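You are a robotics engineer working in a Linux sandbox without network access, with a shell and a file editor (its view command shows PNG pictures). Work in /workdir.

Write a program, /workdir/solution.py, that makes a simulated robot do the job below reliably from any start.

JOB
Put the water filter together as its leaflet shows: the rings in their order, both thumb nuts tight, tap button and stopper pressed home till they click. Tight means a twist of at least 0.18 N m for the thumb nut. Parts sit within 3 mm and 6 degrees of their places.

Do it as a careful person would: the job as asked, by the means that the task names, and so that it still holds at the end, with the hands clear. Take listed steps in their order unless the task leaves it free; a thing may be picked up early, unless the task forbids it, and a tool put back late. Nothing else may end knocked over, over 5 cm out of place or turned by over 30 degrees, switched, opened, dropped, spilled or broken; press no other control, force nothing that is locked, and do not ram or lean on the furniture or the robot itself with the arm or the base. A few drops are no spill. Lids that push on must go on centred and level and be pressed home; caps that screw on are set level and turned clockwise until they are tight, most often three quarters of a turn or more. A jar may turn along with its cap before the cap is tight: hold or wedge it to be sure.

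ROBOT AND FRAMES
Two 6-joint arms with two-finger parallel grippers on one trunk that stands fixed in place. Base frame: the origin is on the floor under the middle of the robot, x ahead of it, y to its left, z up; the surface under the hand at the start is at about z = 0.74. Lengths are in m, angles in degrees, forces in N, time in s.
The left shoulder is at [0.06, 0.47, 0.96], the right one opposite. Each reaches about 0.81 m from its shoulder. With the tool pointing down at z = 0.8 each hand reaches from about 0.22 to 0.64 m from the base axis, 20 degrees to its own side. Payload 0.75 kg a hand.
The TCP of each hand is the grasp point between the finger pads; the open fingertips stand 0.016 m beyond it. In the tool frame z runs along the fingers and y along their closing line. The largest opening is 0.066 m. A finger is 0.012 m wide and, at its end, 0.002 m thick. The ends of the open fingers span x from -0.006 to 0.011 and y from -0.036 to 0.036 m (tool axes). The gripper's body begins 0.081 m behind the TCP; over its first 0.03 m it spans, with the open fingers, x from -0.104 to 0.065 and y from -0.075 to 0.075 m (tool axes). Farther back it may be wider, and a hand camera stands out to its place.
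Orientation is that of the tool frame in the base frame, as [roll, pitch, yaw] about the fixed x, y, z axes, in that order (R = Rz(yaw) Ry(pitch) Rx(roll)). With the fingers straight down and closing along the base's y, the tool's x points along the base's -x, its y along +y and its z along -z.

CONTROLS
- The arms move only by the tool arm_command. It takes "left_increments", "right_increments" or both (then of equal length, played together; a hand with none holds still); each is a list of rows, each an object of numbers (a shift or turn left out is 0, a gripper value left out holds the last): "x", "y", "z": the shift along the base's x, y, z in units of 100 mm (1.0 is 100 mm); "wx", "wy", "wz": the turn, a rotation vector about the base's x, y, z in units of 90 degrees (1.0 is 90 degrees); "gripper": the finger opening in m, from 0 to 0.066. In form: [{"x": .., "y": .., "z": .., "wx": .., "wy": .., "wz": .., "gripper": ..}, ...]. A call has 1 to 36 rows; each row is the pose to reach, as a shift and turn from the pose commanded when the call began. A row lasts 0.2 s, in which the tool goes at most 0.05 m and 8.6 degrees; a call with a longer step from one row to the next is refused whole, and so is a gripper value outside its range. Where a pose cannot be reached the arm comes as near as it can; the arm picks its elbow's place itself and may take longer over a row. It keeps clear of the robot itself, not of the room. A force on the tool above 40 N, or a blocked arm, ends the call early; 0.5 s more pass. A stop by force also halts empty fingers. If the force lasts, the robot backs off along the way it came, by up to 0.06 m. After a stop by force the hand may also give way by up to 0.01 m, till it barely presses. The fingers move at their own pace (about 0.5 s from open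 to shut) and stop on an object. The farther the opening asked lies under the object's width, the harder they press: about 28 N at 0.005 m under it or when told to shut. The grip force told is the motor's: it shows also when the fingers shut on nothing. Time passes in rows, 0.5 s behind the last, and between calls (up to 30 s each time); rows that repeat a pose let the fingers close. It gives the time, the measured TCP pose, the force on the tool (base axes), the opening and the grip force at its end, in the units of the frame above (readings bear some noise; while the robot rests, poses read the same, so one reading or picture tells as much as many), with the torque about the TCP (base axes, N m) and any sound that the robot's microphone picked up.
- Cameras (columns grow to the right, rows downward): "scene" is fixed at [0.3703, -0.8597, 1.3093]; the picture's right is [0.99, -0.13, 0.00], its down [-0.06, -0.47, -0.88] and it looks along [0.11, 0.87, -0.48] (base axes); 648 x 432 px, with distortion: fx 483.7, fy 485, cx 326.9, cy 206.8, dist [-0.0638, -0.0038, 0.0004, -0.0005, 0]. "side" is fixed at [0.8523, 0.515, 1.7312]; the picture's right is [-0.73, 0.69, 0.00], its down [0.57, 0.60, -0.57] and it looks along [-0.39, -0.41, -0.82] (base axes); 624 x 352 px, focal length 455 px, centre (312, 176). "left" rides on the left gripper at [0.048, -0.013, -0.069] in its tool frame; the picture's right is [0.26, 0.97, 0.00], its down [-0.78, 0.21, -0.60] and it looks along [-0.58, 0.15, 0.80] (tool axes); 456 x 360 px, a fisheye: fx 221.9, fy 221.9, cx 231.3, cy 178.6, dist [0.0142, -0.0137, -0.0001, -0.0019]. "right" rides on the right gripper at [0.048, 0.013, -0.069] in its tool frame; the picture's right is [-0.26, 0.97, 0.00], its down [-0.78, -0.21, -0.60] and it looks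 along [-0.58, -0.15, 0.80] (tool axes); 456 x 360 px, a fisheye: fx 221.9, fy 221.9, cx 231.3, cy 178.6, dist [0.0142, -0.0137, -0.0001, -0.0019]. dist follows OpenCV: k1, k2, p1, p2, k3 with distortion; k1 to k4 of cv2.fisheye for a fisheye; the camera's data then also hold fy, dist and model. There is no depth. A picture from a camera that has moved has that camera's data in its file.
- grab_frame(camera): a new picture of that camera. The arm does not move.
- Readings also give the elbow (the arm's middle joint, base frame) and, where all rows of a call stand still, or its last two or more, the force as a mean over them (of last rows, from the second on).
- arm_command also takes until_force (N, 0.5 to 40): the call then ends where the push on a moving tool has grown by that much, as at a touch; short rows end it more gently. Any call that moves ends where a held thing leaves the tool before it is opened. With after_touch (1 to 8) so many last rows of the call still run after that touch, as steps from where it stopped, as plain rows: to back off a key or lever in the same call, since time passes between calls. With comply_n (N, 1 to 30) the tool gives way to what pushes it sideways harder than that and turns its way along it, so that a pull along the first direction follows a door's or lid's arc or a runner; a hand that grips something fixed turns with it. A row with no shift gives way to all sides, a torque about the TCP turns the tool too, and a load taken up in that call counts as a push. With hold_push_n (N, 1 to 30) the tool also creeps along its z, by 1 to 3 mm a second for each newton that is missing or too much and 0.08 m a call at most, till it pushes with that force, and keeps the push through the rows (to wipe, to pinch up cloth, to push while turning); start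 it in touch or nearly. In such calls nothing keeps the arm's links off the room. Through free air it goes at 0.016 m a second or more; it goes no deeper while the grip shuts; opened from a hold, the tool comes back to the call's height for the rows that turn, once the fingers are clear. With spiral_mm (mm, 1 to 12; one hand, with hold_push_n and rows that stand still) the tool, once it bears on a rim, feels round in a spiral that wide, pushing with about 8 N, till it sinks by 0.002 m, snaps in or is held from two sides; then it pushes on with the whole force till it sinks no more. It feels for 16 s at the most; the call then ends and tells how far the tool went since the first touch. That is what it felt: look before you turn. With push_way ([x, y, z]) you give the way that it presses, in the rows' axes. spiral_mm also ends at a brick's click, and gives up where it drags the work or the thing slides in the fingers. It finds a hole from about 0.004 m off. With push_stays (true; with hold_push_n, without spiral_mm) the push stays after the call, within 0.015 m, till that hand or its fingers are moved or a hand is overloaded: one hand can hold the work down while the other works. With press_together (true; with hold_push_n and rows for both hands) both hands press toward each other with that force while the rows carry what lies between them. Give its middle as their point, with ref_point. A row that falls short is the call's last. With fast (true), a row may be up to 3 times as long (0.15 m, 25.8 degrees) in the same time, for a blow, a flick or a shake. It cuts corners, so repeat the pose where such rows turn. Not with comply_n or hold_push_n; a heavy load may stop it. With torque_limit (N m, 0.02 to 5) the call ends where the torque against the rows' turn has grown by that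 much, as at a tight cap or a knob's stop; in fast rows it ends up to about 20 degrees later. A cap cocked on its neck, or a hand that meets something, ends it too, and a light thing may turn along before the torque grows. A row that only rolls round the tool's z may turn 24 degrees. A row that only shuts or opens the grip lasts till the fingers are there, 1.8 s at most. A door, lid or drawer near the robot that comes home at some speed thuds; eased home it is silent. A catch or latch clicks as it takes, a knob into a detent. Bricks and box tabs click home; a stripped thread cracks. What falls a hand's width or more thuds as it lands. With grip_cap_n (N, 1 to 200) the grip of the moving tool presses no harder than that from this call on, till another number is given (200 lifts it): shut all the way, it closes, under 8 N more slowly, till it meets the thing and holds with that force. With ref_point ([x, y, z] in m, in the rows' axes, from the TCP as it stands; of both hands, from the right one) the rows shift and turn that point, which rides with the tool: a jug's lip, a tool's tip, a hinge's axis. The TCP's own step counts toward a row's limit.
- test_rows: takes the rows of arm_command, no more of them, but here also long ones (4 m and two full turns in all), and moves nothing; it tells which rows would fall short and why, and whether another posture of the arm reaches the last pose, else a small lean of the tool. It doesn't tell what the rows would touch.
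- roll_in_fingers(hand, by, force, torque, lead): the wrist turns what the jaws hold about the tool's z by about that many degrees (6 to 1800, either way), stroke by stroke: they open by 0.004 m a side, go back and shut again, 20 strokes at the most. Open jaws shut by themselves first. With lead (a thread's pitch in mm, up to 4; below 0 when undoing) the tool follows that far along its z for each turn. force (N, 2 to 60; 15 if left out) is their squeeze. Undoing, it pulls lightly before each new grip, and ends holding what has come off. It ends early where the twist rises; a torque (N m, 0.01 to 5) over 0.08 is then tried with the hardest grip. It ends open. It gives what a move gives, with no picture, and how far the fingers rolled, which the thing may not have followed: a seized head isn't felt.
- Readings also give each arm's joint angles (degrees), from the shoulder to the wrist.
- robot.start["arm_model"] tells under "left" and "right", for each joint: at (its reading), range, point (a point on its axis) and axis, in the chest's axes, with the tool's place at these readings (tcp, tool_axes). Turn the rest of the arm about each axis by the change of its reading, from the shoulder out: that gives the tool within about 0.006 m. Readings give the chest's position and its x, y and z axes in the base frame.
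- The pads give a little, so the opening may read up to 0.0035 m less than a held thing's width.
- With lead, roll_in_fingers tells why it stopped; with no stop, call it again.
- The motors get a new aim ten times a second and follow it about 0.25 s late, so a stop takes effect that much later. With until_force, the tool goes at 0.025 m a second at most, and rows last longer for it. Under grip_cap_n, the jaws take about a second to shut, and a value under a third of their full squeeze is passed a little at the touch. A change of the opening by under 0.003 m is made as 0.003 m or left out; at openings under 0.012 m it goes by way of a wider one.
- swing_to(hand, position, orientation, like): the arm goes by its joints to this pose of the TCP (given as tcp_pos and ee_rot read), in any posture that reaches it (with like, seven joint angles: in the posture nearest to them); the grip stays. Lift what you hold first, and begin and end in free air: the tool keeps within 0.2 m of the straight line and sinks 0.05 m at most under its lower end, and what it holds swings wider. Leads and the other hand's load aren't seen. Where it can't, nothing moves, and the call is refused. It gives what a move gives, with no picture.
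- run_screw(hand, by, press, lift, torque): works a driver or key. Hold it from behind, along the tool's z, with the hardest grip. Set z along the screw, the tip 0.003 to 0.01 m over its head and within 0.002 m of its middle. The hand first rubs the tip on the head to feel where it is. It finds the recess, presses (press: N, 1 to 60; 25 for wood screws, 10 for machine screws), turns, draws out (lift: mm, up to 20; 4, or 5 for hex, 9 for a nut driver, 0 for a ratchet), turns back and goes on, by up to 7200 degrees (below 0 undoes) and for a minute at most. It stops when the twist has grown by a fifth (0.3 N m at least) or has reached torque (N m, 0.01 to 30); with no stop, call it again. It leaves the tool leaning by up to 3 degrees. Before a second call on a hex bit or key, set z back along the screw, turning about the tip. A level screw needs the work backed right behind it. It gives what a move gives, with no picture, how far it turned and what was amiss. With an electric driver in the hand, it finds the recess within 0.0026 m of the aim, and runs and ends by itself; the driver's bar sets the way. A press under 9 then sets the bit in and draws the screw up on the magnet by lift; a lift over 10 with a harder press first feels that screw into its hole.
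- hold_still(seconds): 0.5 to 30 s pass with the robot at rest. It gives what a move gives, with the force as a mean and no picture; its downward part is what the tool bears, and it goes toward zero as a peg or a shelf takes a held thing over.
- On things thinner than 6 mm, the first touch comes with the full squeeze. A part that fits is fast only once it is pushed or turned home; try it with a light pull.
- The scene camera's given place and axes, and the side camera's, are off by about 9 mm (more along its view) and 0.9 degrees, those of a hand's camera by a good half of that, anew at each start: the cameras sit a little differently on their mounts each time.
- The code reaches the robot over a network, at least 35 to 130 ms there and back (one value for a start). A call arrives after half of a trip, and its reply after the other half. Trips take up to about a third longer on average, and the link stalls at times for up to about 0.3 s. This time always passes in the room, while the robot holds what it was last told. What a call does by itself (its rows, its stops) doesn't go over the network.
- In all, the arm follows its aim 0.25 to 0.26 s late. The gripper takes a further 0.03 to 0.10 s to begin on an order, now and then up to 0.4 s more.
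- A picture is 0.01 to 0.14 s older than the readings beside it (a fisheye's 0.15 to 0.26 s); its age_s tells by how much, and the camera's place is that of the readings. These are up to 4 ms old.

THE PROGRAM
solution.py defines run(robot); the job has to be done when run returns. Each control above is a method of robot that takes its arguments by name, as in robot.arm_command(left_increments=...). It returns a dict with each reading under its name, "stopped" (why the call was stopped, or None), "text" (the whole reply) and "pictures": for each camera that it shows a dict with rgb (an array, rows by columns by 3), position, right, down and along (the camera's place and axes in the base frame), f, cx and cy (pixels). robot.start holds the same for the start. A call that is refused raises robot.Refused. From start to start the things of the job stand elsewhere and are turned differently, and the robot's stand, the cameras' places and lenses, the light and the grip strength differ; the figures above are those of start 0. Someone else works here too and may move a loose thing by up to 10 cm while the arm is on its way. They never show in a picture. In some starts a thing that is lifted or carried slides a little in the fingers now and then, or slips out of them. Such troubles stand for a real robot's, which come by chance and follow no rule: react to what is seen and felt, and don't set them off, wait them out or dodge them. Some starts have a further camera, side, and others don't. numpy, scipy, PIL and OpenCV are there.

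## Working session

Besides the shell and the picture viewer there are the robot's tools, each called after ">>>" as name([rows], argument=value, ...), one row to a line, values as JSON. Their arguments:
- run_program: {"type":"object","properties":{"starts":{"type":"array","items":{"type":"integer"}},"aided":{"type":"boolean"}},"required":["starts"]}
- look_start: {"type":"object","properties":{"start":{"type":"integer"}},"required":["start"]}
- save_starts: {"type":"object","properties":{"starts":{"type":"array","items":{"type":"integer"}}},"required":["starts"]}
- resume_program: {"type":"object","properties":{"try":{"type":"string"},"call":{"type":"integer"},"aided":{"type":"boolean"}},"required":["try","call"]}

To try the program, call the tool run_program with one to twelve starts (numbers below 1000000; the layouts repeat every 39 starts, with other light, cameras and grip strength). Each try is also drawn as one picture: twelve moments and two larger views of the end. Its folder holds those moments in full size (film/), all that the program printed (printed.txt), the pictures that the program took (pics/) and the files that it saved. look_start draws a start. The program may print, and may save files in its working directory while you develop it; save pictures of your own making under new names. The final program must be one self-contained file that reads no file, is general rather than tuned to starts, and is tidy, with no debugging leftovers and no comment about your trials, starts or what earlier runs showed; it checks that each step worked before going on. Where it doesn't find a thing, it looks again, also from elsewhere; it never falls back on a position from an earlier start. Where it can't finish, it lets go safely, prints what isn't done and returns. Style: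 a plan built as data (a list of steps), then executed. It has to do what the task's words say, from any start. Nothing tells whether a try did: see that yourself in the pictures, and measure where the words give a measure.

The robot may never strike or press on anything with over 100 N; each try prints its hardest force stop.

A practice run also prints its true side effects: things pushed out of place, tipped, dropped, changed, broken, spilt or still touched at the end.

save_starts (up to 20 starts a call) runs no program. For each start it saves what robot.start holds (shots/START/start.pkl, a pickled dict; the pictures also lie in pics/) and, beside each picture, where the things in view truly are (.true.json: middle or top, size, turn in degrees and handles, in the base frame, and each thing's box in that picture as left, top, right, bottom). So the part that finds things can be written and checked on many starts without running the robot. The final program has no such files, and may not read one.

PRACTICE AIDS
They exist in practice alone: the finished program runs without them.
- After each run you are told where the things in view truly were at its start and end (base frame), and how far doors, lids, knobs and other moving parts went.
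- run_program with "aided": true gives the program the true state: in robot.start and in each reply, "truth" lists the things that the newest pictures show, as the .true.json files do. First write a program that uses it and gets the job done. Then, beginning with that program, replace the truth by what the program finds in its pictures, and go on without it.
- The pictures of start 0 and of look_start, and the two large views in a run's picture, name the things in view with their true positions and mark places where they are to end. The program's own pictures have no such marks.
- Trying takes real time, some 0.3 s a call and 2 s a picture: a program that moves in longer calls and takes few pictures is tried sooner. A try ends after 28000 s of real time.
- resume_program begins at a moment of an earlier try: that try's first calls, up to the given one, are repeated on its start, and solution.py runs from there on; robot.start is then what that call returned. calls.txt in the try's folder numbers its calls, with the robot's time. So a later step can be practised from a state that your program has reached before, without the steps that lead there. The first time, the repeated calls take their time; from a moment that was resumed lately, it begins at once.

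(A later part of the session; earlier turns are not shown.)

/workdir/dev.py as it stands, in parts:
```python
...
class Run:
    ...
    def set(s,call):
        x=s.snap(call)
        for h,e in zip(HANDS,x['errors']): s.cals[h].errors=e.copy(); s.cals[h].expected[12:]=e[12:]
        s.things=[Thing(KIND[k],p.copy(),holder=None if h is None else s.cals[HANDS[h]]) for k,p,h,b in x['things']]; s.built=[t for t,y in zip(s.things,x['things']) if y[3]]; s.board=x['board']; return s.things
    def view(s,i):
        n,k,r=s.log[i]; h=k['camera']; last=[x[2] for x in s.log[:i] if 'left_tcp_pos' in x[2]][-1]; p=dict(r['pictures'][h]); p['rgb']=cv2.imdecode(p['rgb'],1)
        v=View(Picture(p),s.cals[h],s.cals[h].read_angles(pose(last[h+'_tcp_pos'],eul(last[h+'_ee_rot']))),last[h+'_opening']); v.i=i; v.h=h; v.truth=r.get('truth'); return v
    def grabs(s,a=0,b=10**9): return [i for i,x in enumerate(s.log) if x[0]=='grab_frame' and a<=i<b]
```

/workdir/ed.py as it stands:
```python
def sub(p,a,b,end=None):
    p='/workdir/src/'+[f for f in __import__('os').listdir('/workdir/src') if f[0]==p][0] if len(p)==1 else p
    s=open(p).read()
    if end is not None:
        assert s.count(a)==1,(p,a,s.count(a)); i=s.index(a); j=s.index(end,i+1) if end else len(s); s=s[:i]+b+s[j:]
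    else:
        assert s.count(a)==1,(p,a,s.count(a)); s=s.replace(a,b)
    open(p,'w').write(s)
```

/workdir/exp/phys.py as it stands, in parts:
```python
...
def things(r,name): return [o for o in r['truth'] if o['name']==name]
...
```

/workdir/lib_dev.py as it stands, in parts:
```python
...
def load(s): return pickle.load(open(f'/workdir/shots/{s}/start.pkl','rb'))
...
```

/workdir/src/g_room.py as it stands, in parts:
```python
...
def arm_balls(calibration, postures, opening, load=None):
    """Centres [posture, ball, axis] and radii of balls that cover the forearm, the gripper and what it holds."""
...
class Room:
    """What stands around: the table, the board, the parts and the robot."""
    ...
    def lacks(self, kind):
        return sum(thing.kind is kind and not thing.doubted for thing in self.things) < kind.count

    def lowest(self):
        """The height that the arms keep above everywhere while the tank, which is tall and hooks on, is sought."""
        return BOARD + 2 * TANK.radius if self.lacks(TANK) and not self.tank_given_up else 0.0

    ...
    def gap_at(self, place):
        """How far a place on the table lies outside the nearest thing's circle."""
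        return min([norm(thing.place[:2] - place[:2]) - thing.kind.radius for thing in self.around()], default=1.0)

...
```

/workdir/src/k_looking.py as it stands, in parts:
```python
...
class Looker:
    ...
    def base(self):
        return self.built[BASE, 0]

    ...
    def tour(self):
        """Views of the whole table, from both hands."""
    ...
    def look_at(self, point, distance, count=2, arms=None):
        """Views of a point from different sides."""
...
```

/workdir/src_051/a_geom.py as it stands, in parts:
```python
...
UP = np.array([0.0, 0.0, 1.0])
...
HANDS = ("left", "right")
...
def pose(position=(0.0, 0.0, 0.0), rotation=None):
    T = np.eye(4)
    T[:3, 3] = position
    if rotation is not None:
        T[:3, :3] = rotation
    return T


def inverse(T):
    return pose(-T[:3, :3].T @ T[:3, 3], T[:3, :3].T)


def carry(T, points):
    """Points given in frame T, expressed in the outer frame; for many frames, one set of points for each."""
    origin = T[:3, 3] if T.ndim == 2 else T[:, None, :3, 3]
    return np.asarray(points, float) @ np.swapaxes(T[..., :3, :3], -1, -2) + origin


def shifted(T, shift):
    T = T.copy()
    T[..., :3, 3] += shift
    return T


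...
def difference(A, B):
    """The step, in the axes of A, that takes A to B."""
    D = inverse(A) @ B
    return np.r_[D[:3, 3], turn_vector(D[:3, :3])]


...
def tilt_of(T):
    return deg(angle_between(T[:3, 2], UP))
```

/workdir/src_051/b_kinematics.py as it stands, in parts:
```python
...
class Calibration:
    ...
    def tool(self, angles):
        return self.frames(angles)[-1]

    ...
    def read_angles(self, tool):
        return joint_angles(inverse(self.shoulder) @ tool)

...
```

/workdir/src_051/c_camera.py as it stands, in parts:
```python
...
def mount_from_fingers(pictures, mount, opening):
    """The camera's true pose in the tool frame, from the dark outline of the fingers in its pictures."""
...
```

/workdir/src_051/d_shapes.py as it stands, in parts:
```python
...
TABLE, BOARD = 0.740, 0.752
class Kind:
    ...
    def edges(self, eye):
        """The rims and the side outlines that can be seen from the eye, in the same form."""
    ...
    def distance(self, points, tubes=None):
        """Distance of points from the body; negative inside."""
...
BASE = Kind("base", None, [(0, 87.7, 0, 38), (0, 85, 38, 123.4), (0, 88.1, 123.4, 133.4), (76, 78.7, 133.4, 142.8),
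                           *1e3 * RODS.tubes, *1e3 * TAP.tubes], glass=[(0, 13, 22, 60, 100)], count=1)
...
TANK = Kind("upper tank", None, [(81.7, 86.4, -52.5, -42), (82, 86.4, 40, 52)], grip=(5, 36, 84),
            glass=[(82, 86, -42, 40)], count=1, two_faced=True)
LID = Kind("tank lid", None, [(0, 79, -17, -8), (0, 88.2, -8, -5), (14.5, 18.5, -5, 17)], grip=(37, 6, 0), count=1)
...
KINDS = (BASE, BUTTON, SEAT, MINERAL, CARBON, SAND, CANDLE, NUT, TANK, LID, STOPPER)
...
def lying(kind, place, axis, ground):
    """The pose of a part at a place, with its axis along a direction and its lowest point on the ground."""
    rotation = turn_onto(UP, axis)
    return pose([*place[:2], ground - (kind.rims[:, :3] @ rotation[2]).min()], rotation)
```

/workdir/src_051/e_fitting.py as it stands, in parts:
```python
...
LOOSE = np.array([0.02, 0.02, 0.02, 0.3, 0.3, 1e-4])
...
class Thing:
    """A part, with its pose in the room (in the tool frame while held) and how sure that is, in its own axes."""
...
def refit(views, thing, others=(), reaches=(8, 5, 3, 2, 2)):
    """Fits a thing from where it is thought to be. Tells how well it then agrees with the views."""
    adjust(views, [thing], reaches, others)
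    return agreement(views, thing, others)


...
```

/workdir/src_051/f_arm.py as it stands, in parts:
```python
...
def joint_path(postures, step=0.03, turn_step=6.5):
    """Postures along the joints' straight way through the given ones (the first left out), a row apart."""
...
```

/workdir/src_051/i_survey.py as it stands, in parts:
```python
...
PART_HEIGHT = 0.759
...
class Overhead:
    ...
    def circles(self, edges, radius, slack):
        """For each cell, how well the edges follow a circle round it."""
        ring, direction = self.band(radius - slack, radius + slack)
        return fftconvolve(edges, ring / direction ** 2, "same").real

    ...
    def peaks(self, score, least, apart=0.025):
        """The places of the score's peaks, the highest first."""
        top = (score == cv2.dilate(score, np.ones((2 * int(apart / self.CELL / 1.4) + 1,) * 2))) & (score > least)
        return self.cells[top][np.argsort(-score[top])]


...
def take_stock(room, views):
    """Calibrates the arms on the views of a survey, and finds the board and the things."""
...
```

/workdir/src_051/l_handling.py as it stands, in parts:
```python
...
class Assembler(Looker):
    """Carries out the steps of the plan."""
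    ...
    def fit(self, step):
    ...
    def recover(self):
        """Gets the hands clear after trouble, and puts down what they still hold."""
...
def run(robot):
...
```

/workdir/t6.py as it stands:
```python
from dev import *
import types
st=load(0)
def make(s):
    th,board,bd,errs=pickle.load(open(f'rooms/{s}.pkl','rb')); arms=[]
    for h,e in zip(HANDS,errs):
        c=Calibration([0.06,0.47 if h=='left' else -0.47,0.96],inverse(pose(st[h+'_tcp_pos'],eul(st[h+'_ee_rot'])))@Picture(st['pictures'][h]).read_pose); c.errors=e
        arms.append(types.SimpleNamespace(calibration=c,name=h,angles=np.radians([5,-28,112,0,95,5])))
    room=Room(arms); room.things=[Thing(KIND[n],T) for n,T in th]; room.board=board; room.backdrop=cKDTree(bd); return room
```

```bash
cd /workdir; cat > edit3.py <<'E'
from ed import sub
sub('e','''def ring_kind(views, ring, others):''','''def fit_large(views, guess, others):
    """The score and the better of two fits of a large part: one from close by, one that finds it tipped or shifted."""
    trials = [(replace(guess, spread=LOOSE), reaches) for reaches in ((8, 5, 3, 2, 2), (16, 12, 8, 5, 3, 2, 2))]
    return max(((refit(views, trial, others, reaches), trial) for trial, reaches in trials), key=lambda fit: fit[0])


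def ring_kind(views, ring, others):''')
sub('k','''            found = replace(thing, spread=LOOSE)
            score = refit(views, found, self.room.things)
''','''            score, found = fit_large(views, thing, self.room.things)
''')
sub('i','''            score = overhead.circles(overhead.edges(BOARD - 0.002 + rim - kind.bottom), kind.radius - 0.001, 0.004)
            for place in [place for place in overhead.peaks(score, 0.15) if room.gap_at(place) > 0.03][:1]:
                thing = Thing(kind, lying(kind, place, UP, BOARD - 0.002), LOOSE)
                if refit(views, thing, room.things) > 0.35:
                    room.things.append(thing)
''','''            rims = overhead.circles(overhead.edges(BOARD - 0.002 + rim - kind.bottom), kind.radius - 0.001, 0.004)
            for place in [place for place in overhead.peaks(rims, 0.15) if room.gap_at(place) > 0.03][:1]:
                score, thing = fit_large(views, Thing(kind, lying(kind, place, UP, BOARD - 0.002)), room.things)
                if score > 0.35:
                    room.things.append(thing)
''')
E
python edit3.py
cat > z15.py <<'E'
from dry import *
import dry
G=run.__globals__
class LArm(DArm):
    def follow(s,postures,grip=None,**k):
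        P=joint_path([s.angles,*postures],0.01,3); super().follow(postures,grip,**k)
        LOG.append((s.name,s.tool[:3,3]*1e3,round(180-tilt_of(s.tool)),len(postures),min(TRUE.kind.distance(carry(inverse(TRUE.pose),pts))-r for pts,r in [(p,r) for b,rr in [arm_balls(s.calibration,P,s.opening)] for p,r in [(b,rr)]]).min()))
def trial(d,call,tank=None,veil=True):
    global LOG,TRUE
    R=Run('runs/'+d); T=R.set(call); arms=[types.SimpleNamespace(calibration=R.cals[h],name=h) for h in HANDS]; room=Room(arms); room.board=R.board; dry.ROOM=room
    TRUE=[t for t in T if t.kind is TANK][0]; 
    if TRUE.holder: TRUE=Thing(TANK,lying(TANK,tank,UP,BOARD))
    room.things=[t for t in T if t.kind is not TANK]
    w=Assembler.__new__(Assembler); w.room=room; w.arms=room.arms=[LArm(a) for a in arms]; w.built={(t.kind,i):t for i,t in enumerate(R.built)}; w.last_seen=[TRUE.place]
    last=[x[2] for x in R.log[:call+1] if 'left_tcp_pos' in x[2]][-1]
    for a in w.arms: a.angles=a.calibration.read_angles(pose(last[a.name+'_tcp_pos'],eul(last[a.name+'_ee_rot']))); a.opening=last[a.name+'_opening']
    if not veil: room.lowest=lambda:0.0
    LOG=[]; t0=time.time(); w.recover(); n=len(w.look_at(carry(w.base.pose,[0.03,0,0.19]),0.12,5)); m=len(w.look_at(np.r_[TRUE.place[:2],PART_HEIGHT],0.17,3))
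    k=[len(w.look_at(np.r_[p,PART_HEIGHT],0.14)) for p in ([0.4,0.1],[0.62,-0.3],[0.35,0.42],TRUE.place[:2]+0.05)]; nt=len(w.tour())
    print(d,call,'veil',veil,'views',n,m,k,nt,'least gap to tank',round(min(x[4] for x in LOG)*1e3),f'{time.time()-t0:.0f}s')
    if '-v' in sys.argv: [print('   ',x) for x in LOG[:16]]
for veil in (False,True):
    trial('051_start321',1295,[0.57,0.331],veil); trial('051_start356',158,None,veil); trial('047_start239',158,None,veil); trial('051_start321',1294,[0.57,0.331],veil)
E
python z15.py 2>&1 | tail -30
```

```text
051_start321 1295 veil False views 5 3 [2, 2, 2, 2] 24 least gap to tank -6 2s
051_start356 158 veil False views 5 3 [2, 2, 2, 2] 24 least gap to tank -5 2s
047_start239 158 veil False views 5 3 [2, 2, 2, 2] 24 least gap to tank -5 1s
051_start321 1294 veil False views 5 3 [2, 2, 2, 2] 24 least gap to tank -6 2s
051_start321 1295 veil True views 5 3 [2, 2, 2, 2] 24 least gap to tank 24 2s
051_start356 158 veil True views 5 3 [2, 2, 2, 2] 24 least gap to tank 50 1s
047_start239 158 veil True views 5 3 [2, 2, 2, 2] 24 least gap to tank 51 1s
051_start321 1294 veil True views 5 3 [2, 2, 2, 2] 24 least gap to tank 3 2s
```

```bash
cd /workdir && ls && wc -l src/*.py && cat mk.sh par.sh
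```

```text
__pycache__
an1.py
cal1.py
cal2.out
cal2.pkl
cal2.py
cal3.py
cal4.py
cal5.py
cals.json
col1.py
coll.py
cols_040.pkl
cols_043.pkl
cols_044.pkl
cols_046.pkl
dev.py
dev_fit.py
dry.py
dry2.py
dry_a.out
dry_b.out
e1.py
e2.py
e3.py
ed.py
edit1.py
edit2.py
edit3.py
exp
final_049.py
fing.pkl
fing1.py
fing2.py
fing3.pkl
fing3.py
fing4.py
fing5.py
fing6.py
fr1.py
fr2.py
g1.py
g2.py
layouts.pkl
lib_dev.py
mk.sh
n1.pkl
n2.pkl
par.sh
pics
q1.py
q10.py
q11.py
q12.py
q13.py
q2.py
q3.py
q4.py
q5.py
q6.py
q7.py
q8.py
q9.py
rooms
runs
shots
shp1.pkl
shp1.py
shp2.py
shp3.py
sol_040.py
solution.py
src
src_040
src_043
src_044
src_046
src_047
src_048
src_049
src_051
src_pre_wrap
start0
stiff1.py
stiff2.py
stiff3.py
summ.py
sv1.py
t1.py
t10.py
t11.py
t12.py
t13.py
t2.py
t3.py
t4.py
t5.py
t6.py
t7.py
t8.py
t9.py
u1.py
u10.py
u11.py
u12.py
u13.py
u14.py
u2.py
u3.py
u4.py
u5.py
u6.py
u7.py
u8.py
u9.py
v
w1.py
w2.py
w3.py
w4.py
w5.py
w6.py
x1.py
x2.py
x3.py
x4.py
x5.py
x6.py
x7.py
y1.py
y2.py
y3.py
y4.py
y5.py
y6.py
y7.py
y8.py
y9.py
z1.py
z10.py
z11.py
z12.py
z13.py
z14.py
z15.py
z2.py
z3.py
z4.py
z5.py
z6.py
z7.py
z8.py
z9.py
   118 src/a_geom.py
    91 src/b_kinematics.py
   138 src/c_camera.py
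   104 src/d_shapes.py
   224 src/e_fitting.py
   188 src/f_arm.py
   165 src/g_room.py
   214 src/h_grasps.py
   285 src/i_survey.py
    47 src/j_plan.py
   208 src/k_looking.py
   461 src/l_handling.py
  2243 total
#!/bin/bash
cd /workdir; cat src/*.py exp/log.py "$@" > solution.py; python -m py_compile solution.py
#!/bin/bash
# usage: par.sh script.py args...   (splits args over two processes)
export OMP_NUM_THREADS=1 OPENBLAS_NUM_THREADS=1; S=$1; shift; A=(); B=(); i=0
for x in "$@"; do if [ $((i%2)) = 0 ]; then A+=($x); else B+=($x); fi; i=$((i+1)); done
python $S "${A[@]}" > /tmp/o1 2>&1 & python $S "${B[@]}" > /tmp/o2 2>&1; wait; cat /tmp/o1 /tmp/o2
```

```bash
cd /workdir && diff -ru src_051 src | head -200
```

```text
diff -ru src_051/e_fitting.py src/e_fitting.py
--- src_051/e_fitting.py	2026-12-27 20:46:03.859606296 +0000
+++ src/e_fitting.py	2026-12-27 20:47:27.106668493 +0000
@@ -198,6 +198,12 @@
     return agreement(views, thing, others)
 
 
+def fit_large(views, guess, others):
+    """The score and the better of two fits of a large part: one from close by, one that finds it tipped or shifted."""
+    trials = [(replace(guess, spread=LOOSE), reaches) for reaches in ((8, 5, 3, 2, 2), (16, 12, 8, 5, 3, 2, 2))]
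+    return max(((refit(views, trial, others, reaches), trial) for trial, reaches in trials), key=lambda fit: fit[0])
+
+
 def ring_kind(views, ring, others):
     """Tells the rings apart by their faces' colour: dark and dull, more yellow than red, or more red than yellow."""
     spokes = np.array([slanted(90, heading) for heading in np.radians(np.arange(0, 360, 15))])
diff -ru src_051/g_room.py src/g_room.py
--- src_051/g_room.py	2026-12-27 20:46:03.859637316 +0000
+++ src/g_room.py	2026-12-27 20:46:03.877006452 +0000
@@ -62,6 +62,7 @@
     def __init__(self, arms):
         self.arms, self.things = arms, []
         self.board = self.backdrop = None
+        self.tank_given_up = False
         self.whim, self.balked = np.zeros(6), []
 
     def beyond_board(self, points):
@@ -82,6 +83,10 @@
     def lacks(self, kind):
         return sum(thing.kind is kind and not thing.doubted for thing in self.things) < kind.count
 
+    def lowest(self):
+        """The height that the arms keep above everywhere while the tank, which is tall and hooks on, is sought."""
+        return BOARD + 2 * TANK.radius if self.lacks(TANK) and not self.tank_given_up else 0.0
+
     def around(self, thing=None):
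         """The other things that stand in the room."""
         return [other for other in self.things if other is not thing and not other.holder]
@@ -120,7 +125,8 @@
         for first in range(0, len(allowed), 500):
             index = allowed[first:first + 500]
             points, radii = arm_balls(arm.calibration, postures[index], opening, load)
-            gaps = np.minimum(self.ground_distance(points), self.fixture_distance(arm, points)) - radii
+            gaps = np.minimum(self.ground_distance(points), self.fixture_distance(arm, points))
+            gaps = np.minimum(gaps, points[..., 2] - self.lowest()) - radii
             for thing in self.around() if things is None else things:
                 near = norm(points - thing.place, axis=-1) < thing.kind.extent + radii + 0.03
                 distance = thing.kind.distance(carry(inverse(thing.pose), points[near]))
diff -ru src_051/i_survey.py src/i_survey.py
--- src_051/i_survey.py	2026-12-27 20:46:03.859665706 +0000
+++ src/i_survey.py	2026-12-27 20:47:27.107157064 +0000
@@ -221,10 +221,10 @@
         room.things.append(find_base(views, overhead))
     for kind, rim in ((TANK, TANK.top), (LID, -0.005)):
         if room.lacks(kind):
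-            score = overhead.circles(overhead.edges(BOARD - 0.002 + rim - kind.bottom), kind.radius - 0.001, 0.004)
-            for place in [place for place in overhead.peaks(score, 0.15) if room.gap_at(place) > 0.03][:1]:
-                thing = Thing(kind, lying(kind, place, UP, BOARD - 0.002), LOOSE)
-                if refit(views, thing, room.things) > 0.35:
+            rims = overhead.circles(overhead.edges(BOARD - 0.002 + rim - kind.bottom), kind.radius - 0.001, 0.004)
+            for place in [place for place in overhead.peaks(rims, 0.15) if room.gap_at(place) > 0.03][:1]:
+                score, thing = fit_large(views, Thing(kind, lying(kind, place, UP, BOARD - 0.002)), room.things)
+                if score > 0.35:
                     room.things.append(thing)
 
 
diff -ru src_051/k_looking.py src/k_looking.py
--- src_051/k_looking.py	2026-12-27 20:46:03.859705536 +0000
+++ src/k_looking.py	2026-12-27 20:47:27.106953724 +0000
@@ -119,8 +119,7 @@
                 if fit[0] > max(score, 0.63):
                     score, found = fit
         else:
-            found = replace(thing, spread=LOOSE)
-            score = refit(views, found, self.room.things)
+            score, found = fit_large(views, thing, self.room.things)
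         if score < (0.35 if known and norm(found.place - thing.place) < 0.0025 else 0.5):
             self.last_seen.append(thing.place)
             return None
@@ -135,7 +134,7 @@
 
     def search(self, kinds, views=()):
         """Looks for lacking things of these kinds: round where they last were, in poorly seen places, and all over."""
-        views, places, self.last_seen = list(views), self.last_seen, []
+        views, places, self.last_seen, self.room.tank_given_up = list(views), self.last_seen, [], False
         for look in ("near", "hidden", "all", "hidden"):
             if not any(self.room.lacks(kind) for kind in kinds):
                 break
@@ -151,6 +150,7 @@
                 self.forget_gone(views, self.loose())
                 find_large(self.room, views)
                 self.settle_doubts(find_small(self.room, views))
+        self.room.tank_given_up = self.room.lacks(TANK)
 
     def search_on_things(self, kind):
         """Looks for a small part that may have fallen on the base's plate, on the lid or into the tank."""
```

```bash
cd /workdir && cat src/*.py > solution.py && python -m py_compile solution.py && awk 'length>120' solution.py | wc -l && (timeout 200 ./par.sh dry.py 3 5 | tail -30)
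```

```text
0
3 L30 base[0.54 0.01]179 OK st104 st112 33s
5 L26 base[ 0.48 -0.07]-178 OK st216 st128 43s
```

```bash
cd /workdir && cat src/k_looking.py && cat dev.py | head -80
```

```text
# ---------------------------------------------------------------- looking around

REST = np.radians([5, -28, 112, 0, 95, 5])
TOUR = np.radians([[25, -21, 116, -11, 84, 126], [22, -17, 114, -24, 102, -4], [14, 9, 85, -24, 81, -122],
                   [-6, 36, 47, -29, 92, -122], [-28, 21, 72, -27, 68, -79], [-68, 25, 60, 20, 77, -129],
                   [-56, 13, 74, -2, 97, -47], [-48, -3, 102, 14, 104, 25], [-68, 0, 98, 35, 91, 83],
                   [-36, 37, 43, 37, 100, 92], [-33, -25, 123, 34, 68, 74], [4, 20, 68, 8, 100, 25]])
MIRROR = {"left": np.ones(6), "right": np.array([-1, 1, 1, -1, 1, -1])}


class Looker:
    """Moves the arms through free air, one at a time, and keeps what is known of the room up to date."""

    def __init__(self, robot):
        self.arms = [Arm(robot, name) for name in HANDS]
        self.room = Room(self.arms)
        self.built, self.last_seen = {}, []

    @property
    def base(self):
        return self.built[BASE, 0]

    def loose(self, kind=None):
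        return [thing for thing in self.room.around()
                if thing not in self.built.values() and kind in (None, thing.kind)]

    def parked(self, arm):
        return abs(arm.angles - REST * MIRROR[arm.name]).max() < rad(5)

    def park(self, arm):
        if not self.parked(arm):
            arm.follow(self.room.route(arm, REST * MIRROR[arm.name], arm.opening))

    def travel(self, arm, posture, opening=None):
        if comfort(posture) < -LEEWAY:
            raise Trouble(f"the {arm.name} arm cannot reach that far")
        self.park(self.arms[arm is self.arms[0]])
        arm.follow(self.room.route(arm, posture, max(arm.opening, opening or 0)), opening)

    def rise(self, arm, least=0.02, way=UP):
        """Draws the hand straight back, at least so far and till it is in the clear."""
        heights = np.arange(0.005, 0.16, 0.005)
        postures = arm.calibration.angles(shifted(np.tile(arm.tool, (len(heights), 1, 1)), heights[:, None] * way))
        clear = self.room.clearance(arm, postures, arm.opening, arm.held, leeway=arm.leeway) > 0.012
        count = min(first_true(clear & (heights >= least)) + 1, first_true(comfort(postures) < -0.7 * arm.leeway))
        if count:
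            arm.follow(postures[:count][::-2][::-1])

    def tour(self):
        """Views of the whole table, from both hands."""
        views = []
        for arm in (arm for arm in self.arms if not arm.held):
            postures = TOUR * MIRROR[arm.name]
            if self.room.things:
                postures = postures[self.room.clearance(arm, postures, WIDE_OPEN) > 0.015]
            for posture in postures:
                self.travel(arm, posture, WIDE_OPEN)
                views.append(arm.look())
        return views

    def look_at(self, point, distance, count=2, arms=None):
        """Views of a point from different sides."""
        views = []
        for _ in range(count):
            choices = [(*viewpoint(self.room, arm, point, distance, views), arm)
                       for arm in arms or self.arms if not arm.held]
            _, posture, arm = min(choices, key=lambda choice: choice[0])
            if posture is not None:
                self.travel(arm, posture, WIDE_OPEN)
                views.append(arm.look())
        return views

    def survey(self):
        """Calibrates the arms and finds the things."""
        views, calibrations = self.tour(), [arm.calibration for arm in self.arms]
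        for arm in calibrations:
            own = [view for view in views if view.calibration is arm]
            mount = mount_from_fingers([view.picture for view in own], arm.read_mount, own[-1].opening)
            arm.expected[12:] = arm.errors[12:] = difference(arm.read_mount, mount)
        doubtful = take_stock(self.room, views)
        self.built[BASE, 0] = self.room.things[0]
        for arm in self.arms:
            views += self.look_at(carry(self.base.pose, [0.03, 0, 0.15]), 0.1, 4, [arm])
        adjust(views, self.room.things, (4, 3, 2, 2), cameras=True, calibrations=calibrations)
        if agreement(views, self.base, self.room.things) < 0.3:
            raise Trouble("the filter's base was not found")
        self.settle_doubts(doubtful)
        self.search(KINDS, views)

    def forget(self, thing):
        if thing in self.room.things:
            self.room.things.remove(thing)
            self.last_seen.append(thing.place)

    def forget_gone(self, views, things):
        """Forgets those of the things that near views show to be gone."""
        for thing in things:
            near = [view for view in best_views(views, thing.place, self.room.around(thing), 3)
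                    if norm(view.camera()[:3, 3] - thing.place) < 0.33]
            if len(near) > 1 and agreement(near, thing, self.room.things) < 0.15:
                self.forget(thing)

    def find_lost(self):
        if self.last_seen:
            self.search(KINDS)

    def inspect(self, thing):
        """Looks at a part from near by. Gives it as it truly lies, or None if it is not there."""
        views = self.look_at(thing.place + thing.kind.top * UP, 0.035 + thing.kind.radius)
        known = thing in self.room.things
        self.forget_gone(views, [other for other in self.loose() if known and other is not thing])
        self.room.things = [other for other in self.room.things if other is not thing]
        if thing.kind.colour:
            kinds = [kind for kind in KINDS if kind.colour == thing.kind.colour and self.room.lacks(kind)]
            score, found = recognise(self.room, views, kinds, thing.place, guess=thing)
            # A candle on its side is white on white, so its fit has to begin close by.
            for corner in 1.3 * CORNERS if thing.kind is CANDLE and score < 0.5 else ():
                fit = recognise(self.room, views, kinds, thing.place + corner, guess=thing)
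                if fit[0] > max(score, 0.63):
                    score, found = fit
        else:
            score, found = fit_large(views, thing, self.room.things)
        if score < (0.35 if known and norm(found.place - thing.place) < 0.0025 else 0.5):
            self.last_seen.append(thing.place)
            return None
        found.doubted = False
        self.room.things.append(found)
        return found

    def settle_doubts(self, guesses):
        for guess in guesses:
            if self.room.lacks(guess.kind) and self.room.gap_at(guess.place) > 0.004 and not self.inspect(guess):
                self.last_seen.pop()

    def search(self, kinds, views=()):
        """Looks for lacking things of these kinds: round where they last were, in poorly seen places, and all over."""
        views, places, self.last_seen, self.room.tank_given_up = list(views), self.last_seen, [], False
        for look in ("near", "hidden", "all", "hidden"):
            if not any(self.room.lacks(kind) for kind in kinds):
                break
            if look == "near":
                new = [view for place in places for view in self.look_at(np.r_[place[:2], PART_HEIGHT], 0.17, 3)]
            elif look == "all":
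                views, new = [], self.tour()
            else:
                new = [view for place in (hidden_places(self.room, views)[:4] if views else ())
                       for view in self.look_at(np.r_[place, PART_HEIGHT], 0.14)]
            if new:
                views += new
                self.forget_gone(views, self.loose())
                find_large(self.room, views)
                self.settle_doubts(find_small(self.room, views))
        self.room.tank_given_up = self.room.lacks(TANK)

    def search_on_things(self, kind):
        """Looks for a small part that may have fallen on the base's plate, on the lid or into the tank."""
        for large in self.room.around():
            if large.kind in DECKS and kind.colour and self.room.lacks(kind):
                level = self.room.level_at(large.place)
                overhead = Overhead(self.look_at(np.r_[large.place[:2], max(level, large.place[2]) + 0.04], 0.14, 3))
                places = overhead.peaks(overhead.patches(kind.colour, level - kind.bottom, 0.016), 0.2)
                for place in places[norm(places - large.place[:2], axis=1) < large.kind.radius][:3]:
                    if self.room.lacks(kind):
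                        self.inspect(Thing(kind, lying(kind, place, UP, level)))

    def assembly(self, spread):
        """The base and what is built on it, as one thing."""
        places = carry(inverse(self.base.pose), [part.place for part in self.built.values()])
        tubes = [part.kind.tubes + [0, 0, z, z, x, y] for part, (x, y, z) in zip(self.built.values(), places)]
        return Thing(Kind("filter", None, 1e3 * np.vstack(tubes)), self.base.pose, spread)

    def apart_from_base(self):
        return [thing for thing in self.room.things if thing not in self.built.values()]

    def base_stands(self, view):
        """Whether a view shows the base where it is thought to be."""
        seen = self.assembly(STANDING * [0.1, 0.1, 1, 1, 1, 0.2])
        return (refit([view], seen, self.apart_from_base(), (5, 3, 2, 2)) > 0.3
                and norm(carry(seen.pose - self.base.pose, RODS.tubes[:, [4, 5, 3]]), axis=1).max() < 0.002)

    def shift_base(self, new):
        change = new @ inverse(self.base.pose)
        for thing in self.built.values():
            thing.pose = change @ thing.pose

    def measure_base(self, views, guesses):
        """Moves the base to where the views show it, starting from guessed poses. Tells whether they do show it."""
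        assembly = self.assembly(STANDING)
        trials = [replace(assembly, pose=guess) for guess in guesses]
        scores = [refit(views, trial, self.apart_from_base()) for trial in trials]
        if max(scores) > 0.33:
            self.shift_base(trials[np.argmax(scores)].pose)
        return max(scores) > 0.33

    def find_base_again(self):
        """Makes sure where the base stands, in case it has been moved."""
        def look_closely():
            views = self.look_at(carry(self.base.pose, [0.03, 0, 0.19]), 0.12, 5)
            return self.measure_base(views, [self.base.pose @ spun(angle) for angle in (0, 0.1, -0.1)])

        if self.built and not look_closely():
            views = self.tour()
            found = find_base(views, Overhead(views)).pose
            turned = [pose(found[:3, 3], self.base.pose[:3, :3]) @ spun(rad(angle)) for angle in range(-90, 91, 15)]
            if not (self.measure_base(views, [found, *turned]) and look_closely()):
                raise Trouble("the filter's base is not where it was")


import sys,glob
for _f in sorted(glob.glob('/workdir/src/*.py')): exec(compile(open(_f).read(),_f,'exec'))
from lib_dev import *
np.set_printoptions(precision=2,suppress=True,linewidth=200)
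def eul(e): return Rotation.from_euler('xyz',e,degrees=True).as_matrix()
def dots(a,uvs,k=2,col=(0,255,0),r=12):
    for u in uvs: cv2.circle(a,tuple(np.rint(((u+.5)*k-.5)*16).astype(int)),r,col,-1,cv2.LINE_AA,4)
    return a
from scipy.optimize import least_squares
KIND={k.name:k for k in KINDS}; KIND['filter base']=BASE
def true_thing(o):
    k=KIND[o['name']]; c=np.array(o['centre'])
    if k is BASE:
        y=rad(o['yaw']); return Thing(k,pose([c[0]-0.0195*math.sin(y),c[1]+0.0195*math.cos(y),BOARD],turn([0,0,y-math.pi/2])),np.array([1e-3,1e-3,1e-5,1e-5,1e-5,0.01]))
    if o['tilt']==0:
        z=min((TABLE,BOARD),key=lambda z:abs(z-o['foot_top_z'][0])); c[2]=z-k.bottom if abs(z-o['foot_top_z'][0])<0.002 else c[2]
        return Thing(k,pose(c),np.array([3e-4,3e-4,1e-4,1e-4,1e-4,1e-4]))
def log_views(run,cals=None):
    log=pickle.load(open(run+'/log.pkl','rb')); st=log[0][2]; out=[]; last=st
    cals=cals or {h:Calibration([0.06,0.47 if h=='left' else -0.47,0.96],inverse(pose(st[h+'_tcp_pos'],eul(st[h+'_ee_rot'])))@Picture(st['pictures'][h]).read_pose) for h in HANDS}
    for i,(name,k,r) in enumerate(log):
        if 'left_tcp_pos' in r: last=r
        if name=='grab_frame' and k['camera'] in HANDS:
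            h=k['camera']; v=View(Picture(r['pictures'][h]),cals[h],cals[h].read_angles(pose(last[h+'_tcp_pos'],eul(last[h+'_ee_rot']))),last[h+'_opening']); v.i=i; v.h=h; v.truth=r.get('truth'); out.append(v)
    return out,cals,log
def overlay(v,things,k=2,others=(),gam=1):
    a=up((255*(v.picture.rgb/255.)**gam).astype(np.uint8),k)
    for t in things:
        e=expected_edges(v,t,list(things)+list(others))
        if e: dots(a,e.pixels[e.outline],k,r=10+2*k); dots(a,e.pixels[~e.outline],k,(255,0,255),r=10+2*k)
    return a
import time
def survey_views(run):
    V,cals,log=log_views(run)
    for h,c in cals.items():
        vs=[v for v in V if v.h==h]; M=mount_from_fingers([v.picture for v in vs],c.read_mount,vs[0].opening)
        c.expected[12:]=c.errors[12:]=difference(c.read_mount,M)
    return V,cals,log
def ortho(V,z,f,cell=0.002):
    xs=np.arange(0.78,0.16,-cell); ys=np.arange(0.68,-0.68,-cell); G=np.stack([*np.meshgrid(xs,ys,indexing='ij'),np.full((len(xs),len(ys)),z)],-1); S=0;W=1e-6
    for v in V:
        C=v.camera(); P=carry(inverse(C),G.reshape(-1,3)); d=norm(P,axis=1); ok=d<0.6; ok[ok]=v.sees(P[ok],[],C); w=(ok*((C[2,3]-z)/d**2)**2).reshape(G.shape[:2])[...,None]
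        S=S+w*v.picture.sample(v.picture.project(P).reshape(*G.shape[:2],2),f(v.picture)).reshape(*G.shape[:2],-1); W=W+w
    return S/W
def cached(s,run='030'):
    V,cals,log=survey_views(glob.glob(f'runs/{run}_start{s}')[0]); calibrate_roughly(V); return V,cals,log
def heat(m,top): a=(m[::-1,::-1]/top*255).clip(0,255).astype(np.uint8); return np.dstack([a]*3)
def err(t,T):
    c=[np.array(o['centre']) for o in T if o['name']==t.kind.name]
    return min(((t.place-x)*1e3 for x in c),key=norm) if c else np.zeros(3)
def judge(room,V,T):
    tr=lambda t,G=np.eye(4): min([o for o in T if o['name']==t.kind.name],key=lambda o:norm(carry(G,t.place)-o['centre']),default=None)
    P=[(t.place,tr(t)['centre']) for t in room.things if tr(t) and tr(t)['tilt']==0 and norm(err(t,T))<20 and t.kind is not TANK]; A,B=np.array(P)[:,0],np.array(P)[:,1]
    R=Rotation.align_vectors(B-B.mean(0),A-A.mean(0))[0].as_matrix(); G=pose(B.mean(0)-R@A.mean(0),R); out=[]; worst=0
    for t in room.things:
        o=tr(t,G); a=agreement(best_views(V,t.place,[x for x in room.things if x is not t],6),t,room.things)
        if t.kind is BASE:
            b=[true_thing(o) for o in T if o['name']=='filter base'][0]; d=difference(b.pose,G@t.pose)*np.r_[[1e3]*3,[57.3]*3]; out.insert(0,f'base {d[[0,1,2,5]].round(1)}'+' BAD'*int(abs(d[5])>1.5))
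        elif o is None: out.append(f'btn{t.place.round(2)} {tilt_of(t.pose):.0f} a{a:.2f}')
        else:
            e=norm(carry(G,t.place)-o['centre'])*1e3; ti=tilt_of(t.pose); dt=min(abs(ti-o['tilt']),abs(180-ti-o['tilt']) if t.kind.two_faced else 999); worst=max(worst,e)
            if e>2.5 or dt>5 or a<0.55: out.append(f"{t.kind.name[:6]} e{e:.1f} tilt {ti:.0f}/{o['tilt']} a{a:.2f}")
    out+=[f'LACKS {k.name}' for k in KINDS if room.lacks(k)]
    return f'G{np.degrees(turn_vector(R)).round(1)}{((B-A).mean(0)*1e3).round(1)} worst {worst:.1f} | '+' | '.join(out)

View.tool=lambda v:v.camera()@inverse(v.calibration.mount())
class Run:
    def __init__(s,run):
        s.log=pickle.load(open(run+'/log.pkl','rb')); s.snaps=pickle.load(open(run+'/snaps.pkl','rb')); st=s.log[0][2]
        s.cals={h:Calibration([0.06,0.47 if h=='left' else -0.47,0.96],inverse(pose(st[h+'_tcp_pos'],eul(st[h+'_ee_rot'])))@Picture(st['pictures'][h]).read_pose) for h in HANDS}
        s.set(len(s.log))
    def snap(s,call): return [x for x in s.snaps if x['call']<=call][-1]
    def set(s,call):
        x=s.snap(call)
        for h,e in zip(HANDS,x['errors']): s.cals[h].errors=e.copy(); s.cals[h].expected[12:]=e[12:]
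        s.things=[Thing(KIND[k],p.copy(),holder=None if h is None else s.cals[HANDS[h]]) for k,p,h,b in x['things']]; s.built=[t for t,y in zip(s.things,x['things']) if y[3]]; s.board=x['board']; return s.things
    def view(s,i):
        n,k,r=s.log[i]; h=k['camera']; last=[x[2] for x in s.log[:i] if 'left_tcp_pos' in x[2]][-1]; p=dict(r['pictures'][h]); p['rgb']=cv2.imdecode(p['rgb'],1)
        v=View(Picture(p),s.cals[h],s.cals[h].read_angles(pose(last[h+'_tcp_pos'],eul(last[h+'_ee_rot']))),last[h+'_opening']); v.i=i; v.h=h; v.truth=r.get('truth'); return v
    def grabs(s,a=0,b=10**9): return [i for i,x in enumerate(s.log) if x[0]=='grab_frame' and a<=i<b]
```

```bash
cd /workdir && sed -n 200,285p src/i_survey.py && cat > z16.py <<'E'
from dev import *
for s in sys.argv[1:]:
    t0=time.time()
    R=Run(glob.glob(f'runs/051_start{s}')[0]); R.set(0) if False else None
    g=R.grabs()[:24]
    for h in HANDS:
        c=R.cals[h]; c.errors=np.zeros_like(c.errors); c.expected=np.zeros_like(c.expected)
    V=[R.view(i) for i in g]
    for h,c in R.cals.items():
        vs=[v for v in V if v.h==h]; M=mount_from_fingers([v.picture for v in vs],c.read_mount,vs[-1].opening)
        c.expected[12:]=c.errors[12:]=difference(c.read_mount,M)
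    room=Room([])
    d=take_stock(room,V)
    print(s,[(t.kind.name[:6],t.place.round(2)) for t in room.things if t.kind in (BASE,TANK,LID)],'lacks',[k.name for k in KINDS if room.lacks(k)],len(d),f'{time.time()-t0:.0f}s', room.lowest())
    tank=[t for t in room.things if t.kind is TANK][0]
    print('  empty', fit_large([],tank,room.things)[0])
E
timeout 300 ./par.sh z16.py 343 334
```

```text
        return score, replace(thing, kind=kind)

    spread = FLAT if thorough or inset > 0.008 else LOOSE
    flat = best([Thing(kind, lying(kind, place, axis, room.level_at(place)), spread)
                 for kind in kinds for axis in (UP, -UP)[:2 - kind.two_faced]])
    if not thorough or flat[0] > 0.68 and not -0.03 < inset < 0.004 and not guess:
        return named(*flat)
    tipped = [Thing(kind, lying(kind, place, slanted(tilt, heading), room.level_at(place, 0.01)), LOOSE)
              for kind in ([flat[1].kind] if flat[0] > 0.68 else kinds)
              for tilt in (25, 52, 90, 130, 160)[:5 - 2 * kind.two_faced] for heading in HEADINGS[::1 + (tilt > 135)]]
    other = best(tipped + ([replace(guess, spread=LOOSE)] if guess else []))
    other = max(other, fitted(turned_over(other[1]), (5, 3, 2, 2)), key=lambda fit: fit[0])
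    margin = 0.03 if 5 < tilt_of(other[1].pose) < 175 else 0.15
    score, thing = other if other[0] > flat[0] + margin else flat
    return named(score, turned_over(thing) if thing.kind.two_faced and thing.axis[2] < 0 else thing)


def find_large(room, views):
    """Adds the base, the tank and the lid to the room, where they are not known yet."""
    overhead = Overhead(views, [thing for thing in room.things if thing.kind is BASE])
    if room.lacks(BASE):
        room.things.append(find_base(views, overhead))
    for kind, rim in ((TANK, TANK.top), (LID, -0.005)):
        if room.lacks(kind):
            rims = overhead.circles(overhead.edges(BOARD - 0.002 + rim - kind.bottom), kind.radius - 0.001, 0.004)
            for place in [place for place in overhead.peaks(rims, 0.15) if room.gap_at(place) > 0.03][:1]:
                score, thing = fit_large(views, Thing(kind, lying(kind, place, UP, BOARD - 0.002)), room.things)
                if score > 0.35:
                    room.things.append(thing)


def likely_places(room, views):
    """Places where unknown small parts may lie, the likeliest first, each with the colour seen there."""
    overhead = Overhead(views, [thing for thing in room.things if thing.kind in (BASE, LID)])
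    low, high = overhead.edges(BOARD + 0.015), overhead.edges(BOARD + 0.059)
    patches = np.array([overhead.patches(colour, PART_HEIGHT, 0.016) for colour in TINTS])
    coloured = patches.max(0) + 0.7 * (overhead.circles(low, 0.02, 0.002) + overhead.circles(low, 0.0055, 0.0015))
    white = overhead.patches("white", BOARD + 0.027, 0.026) + maximum_filter(
        overhead.circles(high, 0.0266, 0.002) + overhead.circles(high, 0.004, 0.002), 3)
    return ([(place, TINTS[np.argmax([overhead.at(layer, place[None]) for layer in patches])])
             for place in overhead.peaks(coloured, 0.3)]
            + [(place, "white") for place in overhead.peaks(white, 0.4)])


def find_small(room, views, thorough=True):
    """Adds the small parts that the views show and that are not known yet. Gives the places that stay in doubt."""
    doubtful, doubts = [], Counter()
    for place, colour in likely_places(room, views):
        kinds = [kind for kind in KINDS if kind.colour == colour and room.lacks(kind)]
        if thorough and not kinds and colour != "white":
            kinds = [kind for kind in RINGS if room.lacks(kind)][:1]
        if kinds and place[0] > FRONT_OF_TABLE and room.gap_at(place) > 0.004 and doubts[colour] < 4:
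            score, thing = recognise(room, views, kinds, place, thorough)
            if score > (0.5 if thorough else 0.4) and room.lacks(thing.kind):
                room.things.append(thing)
            elif room.beyond_board(thing.place).max() < 0.15:
                doubtful.append((score, thing))
                doubts[colour] += 1
    return [thing for _, thing in sorted(doubtful, key=lambda fit: -fit[0]) if room.lacks(thing.kind)]


def take_stock(room, views):
    """Calibrates the arms on the views of a survey, and finds the board and the things."""
    calibrations = [arm.calibration for arm in room.arms]
    calibrate_roughly(views)
    for thorough in (False, True):
        room.things, room.board = [], find_board(Overhead(views))
        find_large(room, views)
        doubtful = find_small(room, views, thorough)
        marks = [thing for thing in room.things if thorough or thing.kind not in (BASE, CANDLE)]
        adjust(views, marks, (2, 2, 2) if thorough else (4, 3, 3, 2, 2), room.things, True, calibrations)
    room.backdrop = find_backdrop(room, views)
    return doubtful


def hidden_places(room, views):
    """The places on and round the board that the views show worst."""
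    overhead = Overhead(views, room.around())
    seen = overhead.mean(PART_HEIGHT, lambda picture, pixels: 1)[1]
    cells = np.dstack([overhead.cells, seen])
    open_ground = np.all(room.beyond_board(cells)[..., :2] < 0.07, axis=-1) & (cells[..., 0] > FRONT_OF_TABLE)
    for thing in room.around():
        open_ground &= norm(overhead.cells - thing.place[:2], axis=-1) > thing.kind.radius + 0.012
    return overhead.peaks(fftconvolve(open_ground / (1 + seen), overhead.band(-1, 0.03)[0], "same"), 0.15, 0.12)


343 [('base', array([ 0.55, -0.03,  0.75])), ('upper ', array([0.53, 0.42, 0.8 ])), ('tank l', array([ 0.54, -0.32,  0.77]))] lacks [] 0 50s 0.0
  empty 0.0
334 [('base', array([ 0.6 , -0.02,  0.75])), ('upper ', array([0.62, 0.31, 0.8 ])), ('tank l', array([ 0.64, -0.37,  0.77]))] lacks [] 0 30s 0.0
  empty 0.0
```

```bash
cd /workdir && python - <<'E'
import pickle,glob
z=[]
for f in glob.glob('shots/*/start.pkl'):
    s=pickle.load(open(f,'rb')); z+= [s['left_tcp_pos'][2],s['right_tcp_pos'][2]]
print(len(z),min(z),max(z))
E
sed -n 95,165p src/g_room.py
```

```text
78 1.0037 1.1378
        """How far a place on the table lies outside the nearest thing's circle."""
        return min([norm(thing.place[:2] - place[:2]) - thing.kind.radius for thing in self.around()], default=1.0)

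    def misfit(self, thing):
        """From 0 up, how unlikely a thing's pose is: floating, sunk in what bears it, toppling, or inside another."""
        points, tilt = carry(thing.pose, thing.kind.rims[:, :3]), tilt_of(thing.pose)
        gap, taken = 1.0, False
        for other in self.around(thing):
            kind, local = other.kind, carry(inverse(other.pose), points)
            gap = min(gap, kind.distance(local).min())
            taken |= norm(other.place - thing.place) < 0.008 and abs(kind.radius - thing.kind.radius) < 0.004
            taken |= kind not in DECKS and kind.distance(local, kind.tubes * [0, 1, 1, 1, 1, 1]).min() < -0.006
        propped = gap < 0.005 or abs(self.beyond_board(thing.place)[:2].max()) < thing.kind.extent
        toppling = not propped and (3 < tilt < 50 or 128 < tilt < 177)
        return 15 * max(abs(min(gap, self.ground_distance(points).min())) - 0.002, 0.0) + 0.25 * toppling + taken

    def strain(self, postures):
        """A cost for postures near the joints' ends, with the wrist far turned, or like one that led to trouble.

        The whim lets a new attempt differ from the last."""
        shunned = sum(3 * np.exp(-(norm(postures - posture, axis=1) / rad(25)) ** 2) for posture in self.balked)
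        return 3 * np.exp(-comfort(postures).clip(0) / rad(8)) + np.nan_to_num(
            0.15 * (postures[:, 3] ** 2 + postures[:, 5] ** 2) + 1.5 * np.sin(postures @ self.whim) ** 2 + shunned)

    def clearance(self, arm, postures, opening, load=None, things=None, leeway=0.0, wary=False):
        """For each posture the least room that the arm and its load keep, at most 0.03.

        If wary, only half of the room counts that is left behind the fingers."""
        room = np.full(len(postures), -1.0)
        allowed = np.flatnonzero(comfort(postures) > -leeway)
        for first in range(0, len(allowed), 500):
            index = allowed[first:first + 500]
            points, radii = arm_balls(arm.calibration, postures[index], opening, load)
            gaps = np.minimum(self.ground_distance(points), self.fixture_distance(arm, points))
            gaps = np.minimum(gaps, points[..., 2] - self.lowest()) - radii
            for thing in self.around() if things is None else things:
                near = norm(points - thing.place, axis=-1) < thing.kind.extent + radii + 0.03
                distance = thing.kind.distance(carry(inverse(thing.pose), points[near]))
                gaps[near] = np.minimum(gaps[near], distance - np.broadcast_to(radii, near.shape)[near])
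            room[index] = np.minimum(gaps, gaps / (1 + wary * (radii > 0.003))).min(1).clip(max=0.03)
        return room

    def fixture_distance(self, arm, points):
        """Distance from the robot's platform, the arm's own foot and whatever stands behind the board."""
        shoulder = arm.calibration.shoulder[:3, 3]
        distance = np.minimum(box_distance(points[..., ::2] - [PLATFORM_FRONT, PLATFORM_TOP]), box_distance(np.stack(
            [norm(points[..., :2] - shoulder[:2], axis=-1) - 0.103, points[..., 2] - shoulder[2] - 0.04], -1))) - 0.01
        far = points[..., 0] > BACK_OF_TABLE - 0.06
        if self.backdrop is not None and far.any():
            sideways = self.backdrop.query(points[far][:, :2], distance_upper_bound=0.08)[0].clip(max=1)
            distance[far] = np.minimum(distance[far], np.hypot(sideways, (points[far][:, 2] - LEAFLET_TOP).clip(0)))
        return distance

    def route(self, arm, goal, opening):
        """Postures on a clear way to the goal."""
        first, last = self.clearance(arm, np.array([arm.angles, goal]), opening, arm.held, leeway=np.inf)
        best, most = None, -np.inf
        for count, corners in enumerate(detours(arm.angles, goal)):
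            path = joint_path(corners, 0.012, 4)
            room = self.clearance(arm, path, opening, arm.held, leeway=arm.leeway)
            gain = 0.002 * np.arange(len(path)) - 0.001
            wanted = np.minimum(first + gain, last + gain[::-1]).clip(max=0.02)
            if np.all(room > wanted.clip(max=0.004) - 0.001) and (room - wanted).min() > most:
                best, most = corners, (room - wanted).min()
            if most >= (0 if count < 36 else -0.008):
                break
        if best is None:
            raise Trouble(f"there is no clear way for the {arm.name} arm")
        return joint_path(best)
```

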